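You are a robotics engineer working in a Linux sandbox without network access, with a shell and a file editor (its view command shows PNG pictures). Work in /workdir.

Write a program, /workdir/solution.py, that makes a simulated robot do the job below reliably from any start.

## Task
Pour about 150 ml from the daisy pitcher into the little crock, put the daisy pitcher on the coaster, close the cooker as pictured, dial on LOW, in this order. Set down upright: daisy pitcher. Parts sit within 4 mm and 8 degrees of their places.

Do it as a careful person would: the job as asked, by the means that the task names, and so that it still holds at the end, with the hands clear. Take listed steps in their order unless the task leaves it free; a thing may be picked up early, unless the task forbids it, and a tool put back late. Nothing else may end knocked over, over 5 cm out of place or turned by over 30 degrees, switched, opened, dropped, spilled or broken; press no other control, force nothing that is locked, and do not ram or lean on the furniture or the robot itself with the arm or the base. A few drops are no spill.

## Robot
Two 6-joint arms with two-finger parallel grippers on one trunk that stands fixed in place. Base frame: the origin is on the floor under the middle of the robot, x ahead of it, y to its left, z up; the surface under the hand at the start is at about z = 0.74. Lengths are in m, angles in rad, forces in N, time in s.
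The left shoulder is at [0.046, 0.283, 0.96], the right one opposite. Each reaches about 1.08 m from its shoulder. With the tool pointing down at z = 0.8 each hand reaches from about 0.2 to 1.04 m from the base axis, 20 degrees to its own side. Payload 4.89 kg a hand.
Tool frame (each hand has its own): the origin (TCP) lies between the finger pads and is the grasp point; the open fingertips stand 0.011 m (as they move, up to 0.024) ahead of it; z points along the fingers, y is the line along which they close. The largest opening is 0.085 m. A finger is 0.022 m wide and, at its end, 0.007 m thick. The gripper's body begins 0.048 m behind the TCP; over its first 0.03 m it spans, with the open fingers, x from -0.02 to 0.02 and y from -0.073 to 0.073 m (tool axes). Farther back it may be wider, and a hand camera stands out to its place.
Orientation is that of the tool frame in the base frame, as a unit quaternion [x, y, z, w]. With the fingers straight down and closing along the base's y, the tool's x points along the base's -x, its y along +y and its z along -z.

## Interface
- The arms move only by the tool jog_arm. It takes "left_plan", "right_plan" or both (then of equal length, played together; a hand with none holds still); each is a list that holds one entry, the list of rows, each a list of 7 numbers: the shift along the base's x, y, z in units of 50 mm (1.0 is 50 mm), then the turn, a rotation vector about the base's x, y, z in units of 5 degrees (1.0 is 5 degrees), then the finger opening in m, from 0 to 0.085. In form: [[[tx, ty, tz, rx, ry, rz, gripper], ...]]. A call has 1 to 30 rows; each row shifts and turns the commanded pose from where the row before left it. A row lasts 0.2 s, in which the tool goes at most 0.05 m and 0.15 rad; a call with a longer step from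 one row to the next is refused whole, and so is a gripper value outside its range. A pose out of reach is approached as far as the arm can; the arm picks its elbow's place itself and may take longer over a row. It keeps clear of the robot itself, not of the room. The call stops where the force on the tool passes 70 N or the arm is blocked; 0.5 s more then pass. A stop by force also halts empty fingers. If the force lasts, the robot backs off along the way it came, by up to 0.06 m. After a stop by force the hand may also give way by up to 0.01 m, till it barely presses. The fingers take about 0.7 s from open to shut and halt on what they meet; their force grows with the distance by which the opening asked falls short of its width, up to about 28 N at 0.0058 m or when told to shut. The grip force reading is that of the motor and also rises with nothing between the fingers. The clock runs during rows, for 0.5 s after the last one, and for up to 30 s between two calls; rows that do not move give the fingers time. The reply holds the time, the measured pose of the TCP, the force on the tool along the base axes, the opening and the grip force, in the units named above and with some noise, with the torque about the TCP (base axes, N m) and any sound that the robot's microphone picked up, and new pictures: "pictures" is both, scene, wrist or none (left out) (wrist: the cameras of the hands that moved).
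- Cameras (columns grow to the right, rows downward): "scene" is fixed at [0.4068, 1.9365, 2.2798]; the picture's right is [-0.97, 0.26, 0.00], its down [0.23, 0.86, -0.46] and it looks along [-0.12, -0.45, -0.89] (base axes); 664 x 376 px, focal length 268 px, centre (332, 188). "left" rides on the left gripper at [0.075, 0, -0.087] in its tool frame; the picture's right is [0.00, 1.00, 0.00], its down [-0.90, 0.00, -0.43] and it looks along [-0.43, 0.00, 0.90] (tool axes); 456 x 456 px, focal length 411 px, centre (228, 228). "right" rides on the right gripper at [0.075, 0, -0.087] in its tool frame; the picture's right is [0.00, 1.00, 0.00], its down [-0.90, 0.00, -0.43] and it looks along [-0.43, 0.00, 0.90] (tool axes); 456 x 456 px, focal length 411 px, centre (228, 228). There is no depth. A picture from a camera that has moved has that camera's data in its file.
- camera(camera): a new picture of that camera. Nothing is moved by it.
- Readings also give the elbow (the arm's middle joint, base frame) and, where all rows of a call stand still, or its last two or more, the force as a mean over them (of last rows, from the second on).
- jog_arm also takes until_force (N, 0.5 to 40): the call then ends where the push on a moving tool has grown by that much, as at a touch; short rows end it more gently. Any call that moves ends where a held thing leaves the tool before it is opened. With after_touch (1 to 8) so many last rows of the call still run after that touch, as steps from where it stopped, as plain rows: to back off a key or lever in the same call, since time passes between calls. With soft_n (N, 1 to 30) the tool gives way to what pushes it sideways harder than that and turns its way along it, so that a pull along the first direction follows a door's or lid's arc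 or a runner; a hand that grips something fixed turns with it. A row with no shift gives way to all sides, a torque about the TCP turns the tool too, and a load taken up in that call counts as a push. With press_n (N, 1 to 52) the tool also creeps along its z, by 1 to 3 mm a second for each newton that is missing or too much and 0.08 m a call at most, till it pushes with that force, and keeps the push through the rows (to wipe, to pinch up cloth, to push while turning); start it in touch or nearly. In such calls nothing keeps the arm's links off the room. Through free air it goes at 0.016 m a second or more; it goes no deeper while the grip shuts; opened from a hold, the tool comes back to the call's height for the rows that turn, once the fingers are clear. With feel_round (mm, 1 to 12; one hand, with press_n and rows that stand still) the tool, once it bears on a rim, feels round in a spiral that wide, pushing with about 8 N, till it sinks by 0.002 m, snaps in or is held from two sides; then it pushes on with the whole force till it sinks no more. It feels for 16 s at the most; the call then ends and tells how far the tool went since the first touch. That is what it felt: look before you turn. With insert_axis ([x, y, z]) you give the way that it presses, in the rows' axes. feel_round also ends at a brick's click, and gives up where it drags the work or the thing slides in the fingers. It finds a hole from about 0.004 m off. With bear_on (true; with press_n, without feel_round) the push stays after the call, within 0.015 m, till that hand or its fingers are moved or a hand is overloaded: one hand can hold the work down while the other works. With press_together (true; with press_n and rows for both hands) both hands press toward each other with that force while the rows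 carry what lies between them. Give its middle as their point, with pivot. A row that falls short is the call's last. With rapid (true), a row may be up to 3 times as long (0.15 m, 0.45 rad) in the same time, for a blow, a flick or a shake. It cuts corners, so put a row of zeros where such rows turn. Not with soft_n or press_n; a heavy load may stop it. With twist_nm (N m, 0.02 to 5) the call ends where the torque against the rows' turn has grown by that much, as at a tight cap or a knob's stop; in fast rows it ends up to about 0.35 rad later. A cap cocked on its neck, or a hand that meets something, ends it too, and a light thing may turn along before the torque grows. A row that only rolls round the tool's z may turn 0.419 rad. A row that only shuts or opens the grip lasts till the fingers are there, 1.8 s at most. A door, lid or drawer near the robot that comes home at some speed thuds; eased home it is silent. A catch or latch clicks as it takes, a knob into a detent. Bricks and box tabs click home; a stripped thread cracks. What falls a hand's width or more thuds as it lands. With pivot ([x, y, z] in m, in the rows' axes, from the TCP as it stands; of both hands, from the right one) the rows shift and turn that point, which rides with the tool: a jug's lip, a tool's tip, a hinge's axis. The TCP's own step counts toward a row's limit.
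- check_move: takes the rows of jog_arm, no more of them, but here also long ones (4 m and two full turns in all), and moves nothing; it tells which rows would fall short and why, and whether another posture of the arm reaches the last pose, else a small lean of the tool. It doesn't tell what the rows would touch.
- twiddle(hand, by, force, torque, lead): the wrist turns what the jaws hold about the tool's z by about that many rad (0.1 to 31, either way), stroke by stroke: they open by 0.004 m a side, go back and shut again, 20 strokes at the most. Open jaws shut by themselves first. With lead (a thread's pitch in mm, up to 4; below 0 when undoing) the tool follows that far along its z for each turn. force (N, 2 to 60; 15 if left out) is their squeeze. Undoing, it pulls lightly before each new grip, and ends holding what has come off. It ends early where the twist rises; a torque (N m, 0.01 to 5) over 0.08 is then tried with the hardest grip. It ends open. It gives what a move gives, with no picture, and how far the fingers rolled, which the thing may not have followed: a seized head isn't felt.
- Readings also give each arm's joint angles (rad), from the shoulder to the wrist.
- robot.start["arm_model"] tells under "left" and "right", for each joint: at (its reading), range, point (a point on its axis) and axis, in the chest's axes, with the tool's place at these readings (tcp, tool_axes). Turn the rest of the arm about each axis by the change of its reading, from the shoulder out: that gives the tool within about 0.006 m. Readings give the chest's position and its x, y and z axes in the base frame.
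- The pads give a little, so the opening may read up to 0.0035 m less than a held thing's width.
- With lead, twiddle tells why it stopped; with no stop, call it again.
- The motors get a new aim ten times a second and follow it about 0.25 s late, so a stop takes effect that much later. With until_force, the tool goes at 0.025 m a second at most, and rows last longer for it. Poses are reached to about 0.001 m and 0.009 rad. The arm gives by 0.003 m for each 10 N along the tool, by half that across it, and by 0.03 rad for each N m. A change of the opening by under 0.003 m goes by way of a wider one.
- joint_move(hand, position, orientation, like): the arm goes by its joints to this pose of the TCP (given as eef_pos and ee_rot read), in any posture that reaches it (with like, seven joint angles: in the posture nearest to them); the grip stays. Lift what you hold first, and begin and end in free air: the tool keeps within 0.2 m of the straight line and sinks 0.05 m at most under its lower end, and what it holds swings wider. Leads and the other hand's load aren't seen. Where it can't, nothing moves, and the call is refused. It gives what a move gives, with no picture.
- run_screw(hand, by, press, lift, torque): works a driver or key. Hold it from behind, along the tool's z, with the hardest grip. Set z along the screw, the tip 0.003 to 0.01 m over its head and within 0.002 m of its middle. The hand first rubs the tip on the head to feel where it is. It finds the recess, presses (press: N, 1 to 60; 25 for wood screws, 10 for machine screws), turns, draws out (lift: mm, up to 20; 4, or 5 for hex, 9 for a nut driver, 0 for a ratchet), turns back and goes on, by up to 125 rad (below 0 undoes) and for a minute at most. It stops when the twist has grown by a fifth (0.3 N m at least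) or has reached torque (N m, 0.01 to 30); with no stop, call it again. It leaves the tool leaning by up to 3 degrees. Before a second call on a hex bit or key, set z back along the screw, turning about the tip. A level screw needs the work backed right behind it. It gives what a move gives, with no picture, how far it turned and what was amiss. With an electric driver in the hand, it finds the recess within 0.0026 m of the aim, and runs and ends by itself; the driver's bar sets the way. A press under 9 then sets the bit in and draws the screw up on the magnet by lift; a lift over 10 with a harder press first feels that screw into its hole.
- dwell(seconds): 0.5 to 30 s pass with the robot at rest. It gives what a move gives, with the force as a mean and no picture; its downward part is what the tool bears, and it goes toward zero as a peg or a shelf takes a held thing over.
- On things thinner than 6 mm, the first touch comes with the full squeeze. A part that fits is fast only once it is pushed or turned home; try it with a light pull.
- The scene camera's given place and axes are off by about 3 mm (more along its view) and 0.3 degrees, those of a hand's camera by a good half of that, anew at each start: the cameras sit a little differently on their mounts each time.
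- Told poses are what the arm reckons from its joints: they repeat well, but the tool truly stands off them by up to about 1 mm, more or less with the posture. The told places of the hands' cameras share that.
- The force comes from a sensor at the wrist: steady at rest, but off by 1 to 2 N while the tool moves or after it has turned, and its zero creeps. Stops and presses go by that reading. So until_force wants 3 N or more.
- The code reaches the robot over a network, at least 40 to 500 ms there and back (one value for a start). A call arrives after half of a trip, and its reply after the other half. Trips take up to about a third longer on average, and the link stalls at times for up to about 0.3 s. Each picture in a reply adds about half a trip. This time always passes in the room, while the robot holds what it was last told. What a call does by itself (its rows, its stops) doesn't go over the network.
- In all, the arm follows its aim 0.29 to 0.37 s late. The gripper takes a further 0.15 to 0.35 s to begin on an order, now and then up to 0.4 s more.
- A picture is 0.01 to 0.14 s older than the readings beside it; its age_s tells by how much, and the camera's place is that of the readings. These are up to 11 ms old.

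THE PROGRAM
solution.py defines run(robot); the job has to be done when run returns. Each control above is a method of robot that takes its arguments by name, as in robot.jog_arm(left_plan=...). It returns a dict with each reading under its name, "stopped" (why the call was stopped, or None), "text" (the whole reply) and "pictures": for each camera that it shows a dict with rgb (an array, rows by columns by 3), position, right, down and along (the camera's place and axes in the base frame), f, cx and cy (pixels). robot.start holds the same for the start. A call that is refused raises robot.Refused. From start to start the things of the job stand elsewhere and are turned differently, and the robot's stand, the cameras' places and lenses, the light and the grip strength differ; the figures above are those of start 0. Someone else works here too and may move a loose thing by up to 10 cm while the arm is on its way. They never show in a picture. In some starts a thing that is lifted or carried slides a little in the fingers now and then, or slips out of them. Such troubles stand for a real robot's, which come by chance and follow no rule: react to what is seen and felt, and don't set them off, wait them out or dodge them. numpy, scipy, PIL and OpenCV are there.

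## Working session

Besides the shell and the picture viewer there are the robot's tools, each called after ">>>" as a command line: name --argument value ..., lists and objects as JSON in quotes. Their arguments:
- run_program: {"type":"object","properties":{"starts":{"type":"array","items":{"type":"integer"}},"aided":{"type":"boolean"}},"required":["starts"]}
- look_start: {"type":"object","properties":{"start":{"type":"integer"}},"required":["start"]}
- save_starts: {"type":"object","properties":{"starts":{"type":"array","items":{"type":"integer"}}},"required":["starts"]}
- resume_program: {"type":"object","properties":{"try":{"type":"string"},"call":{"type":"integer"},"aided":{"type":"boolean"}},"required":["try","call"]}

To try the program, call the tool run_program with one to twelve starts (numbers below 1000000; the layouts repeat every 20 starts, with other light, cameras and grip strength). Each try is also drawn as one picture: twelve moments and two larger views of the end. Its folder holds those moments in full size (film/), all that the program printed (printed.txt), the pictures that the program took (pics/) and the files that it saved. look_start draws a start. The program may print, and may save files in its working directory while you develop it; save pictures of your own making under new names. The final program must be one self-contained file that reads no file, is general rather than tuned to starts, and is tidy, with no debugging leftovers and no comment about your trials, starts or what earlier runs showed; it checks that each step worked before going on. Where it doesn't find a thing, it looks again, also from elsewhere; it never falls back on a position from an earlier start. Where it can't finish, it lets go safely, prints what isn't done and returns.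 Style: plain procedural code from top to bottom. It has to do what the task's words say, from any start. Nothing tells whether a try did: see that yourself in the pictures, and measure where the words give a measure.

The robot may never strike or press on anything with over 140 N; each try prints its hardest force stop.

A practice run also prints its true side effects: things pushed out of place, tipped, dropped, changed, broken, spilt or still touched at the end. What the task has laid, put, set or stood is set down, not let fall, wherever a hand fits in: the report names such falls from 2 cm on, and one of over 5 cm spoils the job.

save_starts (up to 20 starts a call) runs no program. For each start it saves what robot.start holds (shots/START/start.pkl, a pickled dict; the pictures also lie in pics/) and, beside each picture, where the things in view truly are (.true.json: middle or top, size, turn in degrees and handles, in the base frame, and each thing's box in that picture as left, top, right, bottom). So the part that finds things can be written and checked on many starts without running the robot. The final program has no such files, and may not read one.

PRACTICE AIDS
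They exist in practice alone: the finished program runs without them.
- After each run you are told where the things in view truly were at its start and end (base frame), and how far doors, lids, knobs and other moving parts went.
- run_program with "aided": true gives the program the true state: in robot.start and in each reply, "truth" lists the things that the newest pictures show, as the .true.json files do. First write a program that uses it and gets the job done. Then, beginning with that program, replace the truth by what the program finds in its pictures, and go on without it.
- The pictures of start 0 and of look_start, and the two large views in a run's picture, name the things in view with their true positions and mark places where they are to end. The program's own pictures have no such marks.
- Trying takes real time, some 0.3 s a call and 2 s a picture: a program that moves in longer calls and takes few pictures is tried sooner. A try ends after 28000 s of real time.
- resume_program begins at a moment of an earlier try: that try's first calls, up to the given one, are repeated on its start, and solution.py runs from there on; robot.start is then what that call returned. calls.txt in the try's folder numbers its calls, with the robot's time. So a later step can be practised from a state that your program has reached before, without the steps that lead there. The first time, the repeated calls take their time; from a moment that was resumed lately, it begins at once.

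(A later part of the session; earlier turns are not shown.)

```bash
cd /workdir && cat parts/40_vision.py parts/45_things.py parts/50_find.py
```

```text
# ---------------------------------------------------------------- matching outlines to pictures
# An outline is an array of edge points of a thing, in the thing's own frame. Each row holds the
# point, the way that the edge runs (with the outside on its right), how far it bulges out to that
# side (for the flank of a rod), and how the inside differs from the outside: weights for red, green
# and blue, as multiples of the table's colour, and one for a difference of any kind.

LIGHT = np.array([3.0, 2.0, 0.0, 0.0])
DARK = -LIGHT
GREY = np.array([-3.0, 0.0, 3.0, 0.0])
RED = np.array([12.0, -12.0, 0.0, 0.0])
UNLIKE = np.array([0.0, 0.0, 0.0, 3.0])


def curve(points, tint, bulge=0.0):
    return np.hstack([points, unit(np.gradient(points, axis=0)), np.tile([bulge, *tint], (len(points), 1))])


def ring(radius, z, tint, count=48):
    return curve(radius * heading(np.arange(-1, count + 1) * 360 / count) + z * UP, tint)[1:-1]


def edge(a, b, tint, count=6):
    return curve(np.linspace(a, b, count), tint)


def rod(points, radius, tint):
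    return np.vstack([curve(points, tint, radius), curve(points[::-1], tint, radius)])


def both_sides(*parts):
    half = np.vstack(parts)
    return np.vstack([half, half * [1, -1, 1, -1, 1, -1, 1, 1, 1, 1, 1]])


def placed(pose, outline):
    return np.hstack([apply(pose, outline[:, :3]), outline[:, 3:6] @ pose[:3, :3].T, outline[:, 6:]])


def eye(view):
    return view["camera"][:3, 3]


def pixel_of(view, local):
    return view["centre"] + view["f"] * local[..., :2] / np.maximum(local[..., 2:], 1e-3)


def project(view, points):
    return pixel_of(view, apply(np.linalg.inv(view["camera"]), points))


def on_level(view, pixels, z):
    flat = (np.asarray(pixels, float) - view["centre"]) / view["f"]
    rays = np.concatenate([flat, np.ones_like(flat[..., :1])], -1) @ view["camera"][:3, :3].T
    return eye(view) + rays * (z - eye(view)[2]) / np.minimum(rays[..., 2:], -0.05)


def sample(image, pixels):
    """Bilinear values at pixel positions of any shape; zero outside the picture."""
    flat = np.asarray(pixels, np.float32).reshape(-1, 2)
    grid = np.pad(flat, ((0, -len(flat) % 512), (0, 0))).reshape(-1, 512, 2)
    values = cv2.remap(image, grid, None, cv2.INTER_LINEAR)
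    return values.reshape(-1, *image.shape[2:])[:len(flat)].reshape(*np.shape(pixels)[:-1], *image.shape[2:])


def contrasts(view, outline, poses, blur):
    """For each pose and edge point: how well the picture shows that edge (-1 to 1), and whether it is in sight."""
    local = np.float32(np.linalg.inv(view["camera"]) @ poses)
    outline, turns = np.float32(outline), np.swapaxes(local[:, :3, :3], 1, 2)
    points = outline[:, :3] @ turns + local[:, None, :3, 3]
    out = unit(np.cross(points, outline[:, 3:6] @ turns))
    taps = [points + (outline[:, 6:7] + side * blur / view["f"] * points[..., 2:]) * out for side in (-1, 1)]
    inside, outside = (sample(view["colours"], pixel_of(view, tap)) for tap in taps)
    change = (inside - outside)[..., :3]
    strength = (change * outline[:, 7:10]).sum(-1) + outline[:, 10] * np.abs(change).max(-1)
    between_fingers = np.abs(points[..., 0]) < view["opening"] / 2 + 0.003
    seen = np.minimum(inside[..., 3], outside[..., 3]) > np.where(between_fingers, 0.49, 0.99)
    return seen * strength / np.hypot(strength, 0.8), seen


def match(views, outline, poses, blur=2.0):
    """How well (up to 1) the pictures show the outline at each pose; what is out of sight counts a little."""
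    poses = np.reshape(poses, (-1, 4, 4))
    parts = [contrasts(view, outline, poses, blur) for view in views]
    return np.mean([(value + 0.2 * ~seen).mean(1) for value, seen in parts], 0)


def support(views, outline, pose):
    """The match of those edge points that are in sight; 0 if too few of them are."""
    values, seen = np.concatenate([contrasts(view, outline, pose[None], 2.0) for view in views], 2)
    return values.sum() / seen.sum() if seen.sum() > 0.2 * len(outline) else 0.0


def best_of(views, pose, values, outline_at):
    """(value, match) of the value whose outline the pictures show best."""
    merits = [support(views, outline_at(value), pose) for value in values]
    return values[int(np.argmax(merits))], max(merits)


def refine(views, outline, pose, spread, axes=None, blur=4.0, rounds=14):
    """The nearby pose that matches best. It may shift along and turn round the axes of the frame
    `axes` (its own, if None) by about `spread`: three lengths and three angles."""
    axes = pose if axes is None else axes
    scale = np.array([*spread[:3], *np.radians(spread[3:])])
    chance = np.random.default_rng(0)

    def poses_at(steps):
        moves = np.tile(np.eye(4), (len(steps), 1, 1))
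        moves[:, :3, 3] = (steps * scale)[:, :3]
        moves[:, :3, :3] = Rotation.from_rotvec((steps * scale)[:, 3:]).as_matrix()
        return axes @ moves @ np.linalg.inv(axes) @ pose

    middle, scatter = np.zeros(6), np.diag(scale > 0).astype(float)
    for width in np.maximum(blur * 0.8 ** np.arange(rounds), 1.0):
        steps = chance.multivariate_normal(middle, scatter, 200)
        merit = match(views, outline, poses_at(steps), width) - 0.002 * (steps ** 2).sum(1)
        best = steps[np.argsort(-merit)[:20]]
        scatter = 0.3 * scatter + 0.7 * (best - middle).T @ (best - middle) / len(best)
        middle = best.mean(0)
    return poses_at(middle[None])[0]


def view_of(reply, hand):
    """A hand camera's picture: its colours as multiples of the wood's, and a mask that is 1 but for 0.5 on the fingers."""
    picture = reply["pictures"][hand]
    camera = frame(np.zeros(3), picture["along"], np.array(picture["right"]))
    tool = camera @ np.linalg.inv(MOUNT)
    tool[:3, 3] = reply[hand + "_eef_pos"]
    rgb = cv2.GaussianBlur(np.asarray(picture["rgb"], np.float32), (0, 0), 0.7)
    warm = rgb[rgb[..., 0] >= np.minimum(1.4, (rgb[..., 0] / (rgb[..., 2] + 1)).max()) * rgb[..., 2]]
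    wood = np.median(warm[warm[:, 0] >= np.median(warm[:, 0])], 0) + 10
    view = {"camera": tool @ state["mount"][hand], "tool": tool, "opening": reply[hand + "_grip_width"], "f": picture["f"],
            "centre": np.array([picture["cx"], picture["cy"]]) - 0.5}
    free = np.ones(rgb.shape[:2], np.float32)
    half, tip = view["opening"] / 2, fingertip(view["opening"])
    for side in (1, -1):
        corners = [(x, side * (half + y), tip + z) for x in (-0.013, 0.013)
                   for y, z in ((-0.001, 0.002), (0.009, 0.002), (-0.001, -0.05), (0.034, -0.05))]
        hull = cv2.convexHull(np.int32(project(view, apply(tool, corners))))
        cv2.fillConvexPoly(free, hull, 0.5)
    view["colours"] = np.dstack([rgb / wood, free]).astype(np.float32)
    return view


def calibrate(hand, replies):
    """Learn how the camera sits on its mount from where it sees the open fingers."""
    half, tip = 0.0426, fingertip(0.0852)
    pads = both_sides(edge((-0.0107, half, tip - 0.034), (-0.0107, half, tip - 0.008), LIGHT, 10),
                      edge((-0.005, half, tip + 0.0008), (0.005, half, tip + 0.0008), LIGHT, 10),
                      edge((0.0094, half + 0.001, tip), (0.0094, half + 0.006, tip), UNLIKE, 10),
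                      edge((0.011, half + 0.0067, tip - 0.007), (0.011, half + 0.0067, tip - 0.025), UNLIKE, 8),
                      edge((0.011, half + 0.0016, tip - 0.007), (0.011, half + 0.0016, tip - 0.034), LIGHT, 10))
    views = [dict(view_of(reply, hand), camera=MOUNT) for reply in replies]
    for view in views:
        view["colours"][..., 3] = 1
    seen = refine(views, pads, np.eye(4), (0.0016, 0.0016, 0.0025, 0.15, 0.15, 0.15), MOUNT, 10, 22)
    if match(views, pads, seen)[0] > 0.5:
        state["mount"][hand] = np.linalg.inv(seen) @ MOUNT


# ---------------------------------------------------------------- what the things look like

def pitcher_rim(radius, tint):
    around = np.arange(-175.0, 180.0, 10.0)
    flare = (SPOUT_OUT - PITCHER_RADIUS) * np.exp(-(around[:, None] / 24) ** 2)
    return curve((radius + flare) * heading(around), tint)


def head_rim(x):
    arc = HEAD_RADIUS * heading(np.sign(x) * np.linspace(-50, 50, 9))
    return curve(arc[:, ::-1] + (x, 0, 0), STEEL)


STEEL = GREY + UNLIKE / 2
FLANGE = ring(FLANGE_RADIUS, -0.004, DARK)
PANEL = both_sides(edge((0.126, 0.039, -0.084), (0.092, 0.039, -0.084), DARK / 2 + GREY, 10),
                   edge((0.13, 0.012, -0.084), (0.13, 0.036, -0.084), DARK / 2 + GREY, 6))
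POINTER = np.vstack([rod(np.linspace((0.004, 0, 0), (0.014, 0, 0), 10), 0.0011, RED),
                     both_sides(edge((0.014, 0.0045, 0), (-0.014, 0.0045, 0), LIGHT, 5))])
CLIP_HOOK = both_sides(edge((-0.0235, 0.01, 0.044), (-0.0235, 0.002, 0.044), DARK, 3),
                       edge((0.0015, 0.002, 0.046), (0.0015, 0.01, 0.046), DARK, 3),
                       edge((0.015, 0.002, 0.046), (0.015, 0.01, 0.046), GREY, 3),
                       edge((-0.002, 0.012, 0.046), (-0.02, 0.012, 0.046), DARK, 3))
CLIP_ARM = both_sides(edge((-0.002, 0.012, 0.042), (-0.002, 0.012, 0.014), DARK / 2 + GREY, 7),
                      edge((-0.023, 0.002, 0.046), (-0.023, 0.01, 0.046), DARK / 2 + GREY, 3))
RIM = np.vstack([pitcher_rim(PITCHER_BORE, LIGHT), pitcher_rim(PITCHER_RADIUS, (DARK - RED) / 2)])
HANDLE = rod(np.linspace((-0.035, 0, -0.021), (-0.054, 0, -0.026), 12), 0.005, RED)
LID_RING = np.vstack([ring(LID_RADIUS, -0.0397, GREY), ring(0.048, -0.037, UNLIKE, 24)])
KNOB = np.vstack([ring(KNOB_RADIUS, -0.001, DARK, 24), ring(0.0053, 0.0, 2 * DARK, 8)])
PROBE = np.vstack([rod(np.linspace((0.016, 0, 0), (0.104, 0, 0), 16), 0.002, STEEL),
                   rod(np.linspace((-0.004, 0, 0), (0.004, 0, 0), 4), HEAD_RADIUS, UNLIKE)])
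HEAD = np.vstack([head_rim(-HEAD_THICKNESS / 2), head_rim(HEAD_THICKNESS / 2)])
BOARD = np.vstack([ring(0.0025, 0.0, DARK, 12)] + [
    edge((*a, -0.045), (*b, -0.045), LIGHT + UNLIKE, 8)
    for a, b in (((0.02, -0.039), (0.2, -0.039)), ((0.2, 0.13), (-0.03, 0.13)), ((-0.038, 0.125), (-0.038, 0.03)))])
LYING = turned(np.eye(4), heading(90.0), 8.0, np.zeros(3))   # the thermometer on its head and its tip
LEAFLET = both_sides(edge((0, 0.01, 0.002), (0, 0.21, 0.002), GREY, 10), edge((0, 0.215, 0), (-0.085, 0.215, 0.16), GREY, 6))
OUTLINES = {
    "pitcher": np.vstack([RIM, HANDLE]),
    "coaster": ring(COASTER_RADIUS, 0.0, DARK + RED / 6),
    "seal": np.vstack([ring(SEAL_OUTER, -0.0005, RED / 2), ring(SEAL_INNER, -0.0005, -RED / 2)]),
    "lid": np.vstack([LID_RING, KNOB]),
    "thermometer": np.vstack([PROBE, HEAD]),
}

# For each thing: a round mark to search for, the heights at which it may lie, the play that it has
# in height and in tilt, the distance for a close look, and how well that look must match it.
SEARCH = {
    "cooker": (ring(0.071, 0.0, DARK / 4 + UNLIKE / 2, 20), [CROCK_TOP], 0.0, 0.0, 0.28, 0.45),
    "pitcher": (ring(PITCHER_BORE, 0.0, GREY, 16), [TABLE + PITCHER_HEIGHT], 0.002, 0.0, 0.21, 0.62),
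    "coaster": (ring(COASTER_RADIUS, 0.0, DARK, 20), [COASTER_TOP], 0.0, 0.0, 0.33, 0.62),
    "seal": (OUTLINES["seal"][::4], [TABLE + 0.024, SEAL_SEATED], 0.01, 3.0, 0.28, 0.55),
    "lid": (LID_RING[:48:2], [TABLE + 0.058, KNOB_SEATED], 0.006, 6.0, 0.22, 0.5),
    "thermometer": (ring(0.011, 0.008, GREY, 12), [TABLE + 0.02], 0.0, 0.0, 0.26, 0.52),
}
POINTED = ("cooker", "pitcher", "thermometer")   # the others are round
LIKELY, SURE = 0.3, 0.42   # how well an outline must match to be worth a look, and to be believed where it is expected


def clip_outline(side, angle):
    """What shows of a clip from above."""
    return placed(clip_pose(side, angle), CLIP_ARM if angle > 50 else CLIP_HOOK)


def outline_of(name):
    if name != "cooker":
        return OUTLINES[name]
    clips = [clip_outline(side, angle) for side, angle in state["clips"].items()]
    return np.vstack([PANEL, *clips] + [FLANGE] * (not state["covered"]))


def likeness(views, name, pose):
    """How sure the pictures are of the thing at this pose. The part that matches worst counts extra."""
    parts = {"thermometer": [PROBE[:16], PROBE[16:32], HEAD[:9], HEAD[9:]], "lid": [LID_RING, KNOB]}.get(name, [outline_of(name)])
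    merits = [match(views, part, pose)[0] for part in parts]
    return (min(merits) + np.mean(merits)) / 2


def hidden(viewpoint, points):
    """Which of the points lie behind or in one of the known things."""
    rays = points[..., None, :] + np.geomspace(0.005, 0.3, 16)[:, None] * unit(viewpoint - points)[..., None, :]
    return np.any([solid_distance(rays, solid).min(-1) < 0.002 for _, solid in solids()], 0)


def screened(viewpoint, points, hand):
    """Which of the points lie behind this arm or what it holds."""
    centres, radii = arm_balls(hand, joints_of(hand), width_of(hand), load_of(hand))
    rays, offsets = points - viewpoint, centres[0] - viewpoint
    along = np.clip(rays @ offsets.T / (rays ** 2).sum(1, keepdims=True), 0, 1)
    return (np.linalg.norm(offsets - along[..., None] * rays[:, None], axis=-1) < radii).any(1)


def uncluttered(view, height):
    """The view with the pink checked cloth masked, and all that the known things cover of the level at this height."""
    red, green, blue, mask = np.moveaxis(view["colours"], -1, 0)
    rows, columns = mask.shape
    pixels = np.stack(np.meshgrid(np.arange(1.5, columns, 4), np.arange(1.5, rows, 4)), -1)
    free = cv2.resize(np.float32(~hidden(eye(view), on_level(view, pixels, height))), (columns, rows))
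    pink = np.float32((red > green) & (blue > 1.3 * green) & (blue > 0.5))
    cloth = cv2.GaussianBlur(pink, (0, 0), 0.012 * view["f"] / (eye(view)[2] - TABLE)) > 0.1
    return dict(view, colours=np.dstack([red, green, blue, mask * free * ~cloth]))


def sight(whole, name):
    """(likeness, pose) of what looks most like the thing in this picture."""
    mark, heights, rise, tilt = SEARCH[name][:4]
    outline, found = outline_of(name), []
    slim, spin = name == "thermometer", 3.5 * (name in POINTED)
    rows, columns = whole["colours"].shape[:2]
    pixels = np.stack(np.meshgrid(np.arange(0, columns, 4), np.arange(0, rows, 4)), -1)
    spins = np.array([standing(np.zeros(3), turn) for turn in np.arange(0.0, 360.0, 3.0 if name in POINTED else 360.0)])
    for height in heights:
        view = uncluttered(whole, height + 0.01)
        poses = np.tile(np.eye(4), (*pixels.shape[:2], 1, 1))
        poses[..., :3, 3] = on_level(view, pixels, height)
        blur = 0.007 * view["f"] / (eye(view)[2] - height) if slim else 4.0
        merit = match([view], mark, poses, blur).reshape(pixels.shape[:2])
        peaks = merit == ndimage.maximum_filter(merit, 9)
        for pose in poses[peaks][np.argsort(-merit[peaks])[:8 if slim else 3]]:
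            for spread in ((0.005, 0.005, rise / 2, 0, 0, spin), (0.002, 0.002, rise, 0, 0, spin)):
                options = standing(pose[:3, 3]) @ spins @ (LYING if slim else np.eye(4))
                pose = options[np.argmax(match([view], outline, options, 4.0))]
                pose = refine([view], outline, pose, spread, standing(pose[:3, 3]))
            found.append((likeness([view], name, pose), pose))
            if tilt:
                pivot = standing(apply(pose, mark[:, :3].mean(0)))
                pose = refine([view], outline, pose, (0.003, 0.003, rise / 2, tilt, tilt, 0), pivot, 10.0, 18)
                found.append((likeness([view], name, pose) - 0.04, pose))
    return max(found, key=lambda option: option[0])


# ---------------------------------------------------------------- finding things

def look(hand):
    """A new view from a hand's camera. Its first few with open fingers also serve to calibrate it."""
    play(hand, [], rest=1, pictures="wrist")
    replies = state["finger pictures"][hand]
    if len(replies) < 3 and width_of(hand) > WIDE_OPEN - 0.0002:
        replies.append(state["readings"])
        calibrate(hand, replies)
    return view_of(state["readings"], hand)


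def look_at(hands, points, distance, elevation=90.0, dislike=lambda way: 0.0, lowest=TABLE, middle=None):
    """Bring one of the hands to where its camera has the points in plain sight, and look.
    `dislike` puts a cost on the direction from the points to the camera."""
    points = np.reshape(points, (-1, 3))
    middle = (points.min(0) + points.max(0)) / 2 if middle is None else middle
    ways = [(90.0, 0.0)] + list(itertools.product((78.0, 66.0, 54.0, 42.0, 30.0), np.arange(0.0, 360.0, 30.0)))
    rolls = np.array([standing(np.zeros(3), roll) for roll in np.arange(0.0, 360.0, 30.0)]) @ np.linalg.inv(MOUNT)
    options = []
    for (rise, around), farther in itertools.product(ways, (1.0, 1.4)):
        way = np.cos(np.radians(rise)) * heading(around) + np.sin(np.radians(rise)) * UP
        place = middle + farther * distance * way
        cost = abs(rise - elevation) / 10 + 8 * (farther - 1) + 12 * hidden(place, points + 0.008 * way).mean() + dislike(way)
        poses = frame(place, -way, heading(around + 90)) @ rolls
        local = (points - place) @ (poses @ MOUNT)[:, :3, :3]
        across, down = np.abs(local[..., 0]) / local[..., 2], local[..., 1] / local[..., 2]
        missed = (np.maximum(across, np.abs(down)) > 0.5) | ((across > 0.32) & (down > 0.09))
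        for hand in hands:
            joints, spare = solve_joints(hand, poses)
            effort = np.abs((joints - joints_of(hand)) * [1, 1, 0.7, 0.5, 0.5, 0.4]).max(1) + 10 * missed.mean(1)
            if OTHER[hand] in state["held"]:
                effort += 12 * screened(place, points, OTHER[hand]).mean()
            options += [(cost + effort[i], hand, poses[i]) for i in np.flatnonzero((spare > 0) & (poses[:, 2, 3] > lowest))]

    def crowding(hand, pose):
        busy = OTHER[hand] in state["held"]
        room = clearance(hand, solve_joints(hand, pose)[0], WIDE_OPEN, other=busy)[0]
        if room < 0.03 or (busy and free_route(hand, pose) is None):
            return np.inf
        return strain(hand, [pose], WIDE_OPEN)

    state["opening"].update({hand: WIDE_OPEN for hand in hands})
    choice = cheapest(options, crowding)
    if choice is None:
        raise Trouble("there is no place to look from")
    hand, pose = choice
    if OTHER[hand] not in state["held"] and screened((pose @ MOUNT)[:3, 3], points, OTHER[hand]).any():
        park(OTHER[hand])
    travel(hand, pose)
    return look(hand)


def overview(hands, place):
    """A wide view of the table round a place, from above all that stands on it."""
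    view = look_at(hands, at_height(place, CROCK_TOP + 0.01) + 0.08 * heading(np.arange(0.0, 360.0, 45.0)), 0.44, lowest=TABLE + 0.38)
    state["overviews"].append(view)
    return view


def guesses(name, hands, last):
    """Poses at which the thing may be: where it last was, then what old and new wide views show."""
    enough = SEARCH[name][5]
    if last is not None:
        yield last
    else:
        doubtful = []
        for view in state["overviews"][::-1]:
            merit, pose = sight(view, name)
            if merit > enough:
                yield pose
            elif merit > enough - 0.12:
                doubtful.append(pose)
        yield from doubtful[:3]
    near = scene.get("cooker", standing([0.65, 0.05, TABLE])) if last is None else last
    places = [np.array([x, y, TABLE]) for x, y in itertools.product((0.42, 0.8), (-0.3, 0.0, 0.3, 0.6))]
    for place in [near[:3, 3]] + sorted(places, key=lambda place: level_gap(place, near[:3, 3])):
        try:
            merit, pose = sight(overview(hands, place), name)
        except Trouble:
            continue
        if merit > enough - 0.12:
            yield pose


def points_of(name, pose):
    """What a look at the thing should show; of a part on the cooker, that too."""
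    points = apply(pose, outline_of(name)[::4, :3])
    if name in ("seal", "lid") and level_gap(pose[:3, 3], scene["cooker"][:3, 3]) < 0.03:
        return np.vstack([points, points_of("cooker", scene["cooker"])])
    return points


def find(name, hands=HANDS):
    """Search until a close look shows the thing, note its pose and return that view."""
    last, (distance, enough) = scene.pop(name, None), SEARCH[name][4:]
    if name in state["lost"]:
        last = standing(at_height(state["lost"].pop(name)[:3, 3], SEARCH[name][1][0]))
    for guess in guesses(name, hands, last):
        for _ in range(2):
            middle = None if name == "thermometer" else guess[:3, 3]
            view = look_at(hands, points_of(name, guess), distance, lowest=guess[2, 3] + 0.08, middle=middle)
            merit, pose = sight(view, name)
            if merit > enough and level_gap(pose[:3, 3], guess[:3, 3]) < 0.04:
                scene[name] = pose
                return view
            if merit < enough - 0.12:
                break
            guess = pose
    raise Trouble(f"the {name} is nowhere to be seen")


def confirm(views, name):
    """Whether the pictures show the thing about where it was; if so, its pose is brought up to date."""
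    spin = 1.5 * (name in POINTED)
    pose = refine(views, outline_of(name), scene[name], (0.003, 0.003, 0, 0, 0, spin), standing(scene[name][:3, 3]), 6.0)
    if support(views, outline_of(name), pose) < LIKELY:
        return False
    scene[name] = pose
    return True


def watch(hand, name, distance=0.33):
    """Let a free hand see, from aside, that a thing is still in its place, or else find it anew."""
    before = scene.pop(name)
    try:
        view = look_at([hand], points_of(name, before), distance, 50.0, lowest=KNOB_SEATED + 0.05)
    finally:
        scene[name] = before
    if confirm([view], name) and level_gap(scene[name][:3, 3], before[:3, 3]) < 0.005:
        scene[name] = before
        return view
    return find(name, [hand])


def find_leaflet():
    """Note the leaflet, which leans behind the cooker, and the wall behind it."""
    cooker = scene["cooker"]
    views = state["overviews"]
    spots = np.array(list(itertools.product(np.arange(-0.46, -0.12, 0.01), np.arange(-0.4, 0.4, 0.02), [TABLE - CROCK_TOP])))
    best = -1.0, None
    for turn in np.arange(-28.0, 29.0, 4.0):
        poses = np.tile(standing(np.zeros(3), facing(cooker) + turn), (len(spots), 1, 1))
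        poses[:, :3, 3] = apply(cooker, spots)
        pose = poses[np.argmax(match(views, LEAFLET, poses, 8.0))]
        pose = refine(views, LEAFLET, pose, (0.008, 0.02, 0, 0, 0, 3), blur=8.0)
        best = max(best, (match(views, LEAFLET, pose)[0], pose), key=lambda option: option[0])
    if support(views, LEAFLET, best[1]) < SURE:
        raise Trouble("the leaflet is nowhere to be seen")
    scene["leaflet"] = best[1]
    scene["wall"] = standing(best[1][:3, 3] - 0.25 * cooker[:3, 0], facing(cooker))


def find_board(view):
    """Note the drying board by its edges and the hole in its block, which stands near the seal."""
    seal = at_height(scene["seal"][:3, 3], TABLE + 0.055)
    poses = np.array([standing(seal - far * heading(around), around - 23.2)
                      for far in np.arange(0.11, 0.121, 0.002) for around in np.arange(0.0, 360.0, 1.0)])
    merit = match([view], BOARD, poses, 3.0)
    if merit.max() > SURE:
        scene["board"] = poses[np.argmax(merit)]


def survey():
    find("cooker")
    for beside in ((0.0, -0.1, 0), (0.12, 0.2, 0), (-0.15, 0.15, 0)):
        overview(HANDS, apply(scene["cooker"], beside))
    find_leaflet()
    find("pitcher")
    find("coaster")
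    find_board(find("seal"))
    find("lid")
    find("thermometer")


def bare_table(place):
    """Whether the wide views show nothing but the table's wood round this place."""
    points = np.vstack([place + radius * heading(np.arange(0.0, 360.0, 4.0)) for radius in (0.01, 0.025, 0.04, 0.055)])
    if any(solid_distance(place + np.outer([0.0, 0.05, 0.1], UP), solid).min() < 0.075 for name, solid in solids() if name != "table"):
        return False
    for view in state["overviews"]:
        colours = sample(view["colours"], project(view, points))
        if colours[:, 3].min() > 0.99 and colours[:, 0].min() > 0.5 and np.ptp(colours[:, :3], axis=1).max() < 0.4:
            return True
    return False


def free_spots(near):
    """Bare places on the table round a point, the nearest first."""
    shifts = sorted(itertools.product(np.arange(-0.4, 0.41, 0.04), np.arange(-0.4, 0.41, 0.04), [0.0]), key=np.linalg.norm)
    return list(filter(bare_table, at_height(near, TABLE) + shifts))


# ---------------------------------------------------------------- taking and setting down

def take(name, hand, grip, opening, width, way_in):
    """Grip a thing; `grip` is the tool's pose in the thing's frame."""
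    reach(hand, shifted(scene[name] @ grip, way_in), opening)
    if not confirm([look(hand)], name):
        raise Trouble(f"the {name} is no longer where it was")
    goal = scene[name] @ grip
    go(hand, shifted(goal, 0.6 * way_in))
    go(hand, goal, 0.005, until_force=5)
    if np.linalg.norm(difference(pose_of(hand), goal)[0]) < 0.004:
        settle(hand, goal, within=0.001)
        if abs(set_grip(hand, 0.0) - width) < 0.004:
            state.update({"held width": width, "taken from": scene.pop(name), "let go at": opening})
            state["held"][hand] = name, np.linalg.inv(grip)
            return
        set_grip(hand, opening)
    go(hand, shifted(goal, way_in))
    raise Trouble(f"the grip on the {name} failed")


def held_pose(hand):
    return pose_of(hand) @ state["held"][hand][1]


def tool_for(hand, pose):
    """The tool pose that brings the held thing to this pose."""
    return pose @ np.linalg.inv(state["held"][hand][1])


def check_hold(hand, views, outline, spread=(0.003, 0.0005, 0.003, 1, 4, 1)):
    """See how the held thing sits in the fingers now."""
    tool = pose_of(hand)
    tries = [refine(views, outline, held_pose(hand), scale * np.array(spread), tool, blur, 20)
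             for scale, blur in ((0.5, 4.0), (1.0, 10.0), (2.5, 24.0))]
    pose = tries[np.argmax(match(views, outline, tries) - [0.0, 0.01, 0.03])]
    if support(views, outline, pose) > LIKELY:
        state["held"][hand] = state["held"][hand][0], np.linalg.inv(tool) @ pose


def lower(hand, pose, point=(0, 0, 0), above=0.01):
    """Lower the held thing toward a pose until it bears on something. Returns by how much it is too high."""
    goal = tool_for(hand, pose)
    go(hand, shifted(goal, above * UP))
    settle(hand, shifted(goal, above * UP), apply(state["held"][hand][1], point))
    start = pose_of(hand)
    depths = np.concatenate([np.arange(0.005, above - 0.008, 0.005), above + np.arange(-0.008, 0.012, 0.0015)])
    play(hand, [shifted(start, -depth * UP) for depth in depths], until_force=5)
    return pose_of(hand)[2, 3] - goal[2, 3]


def release(hand, back=0.06):
    """Let go of the held thing where it is, and draw back."""
    pose = held_pose(hand)
    scene[state["held"].pop(hand)[0]] = pose
    set_grip(hand, state["let go at"])
    go(hand, backed(pose_of(hand), back))
```

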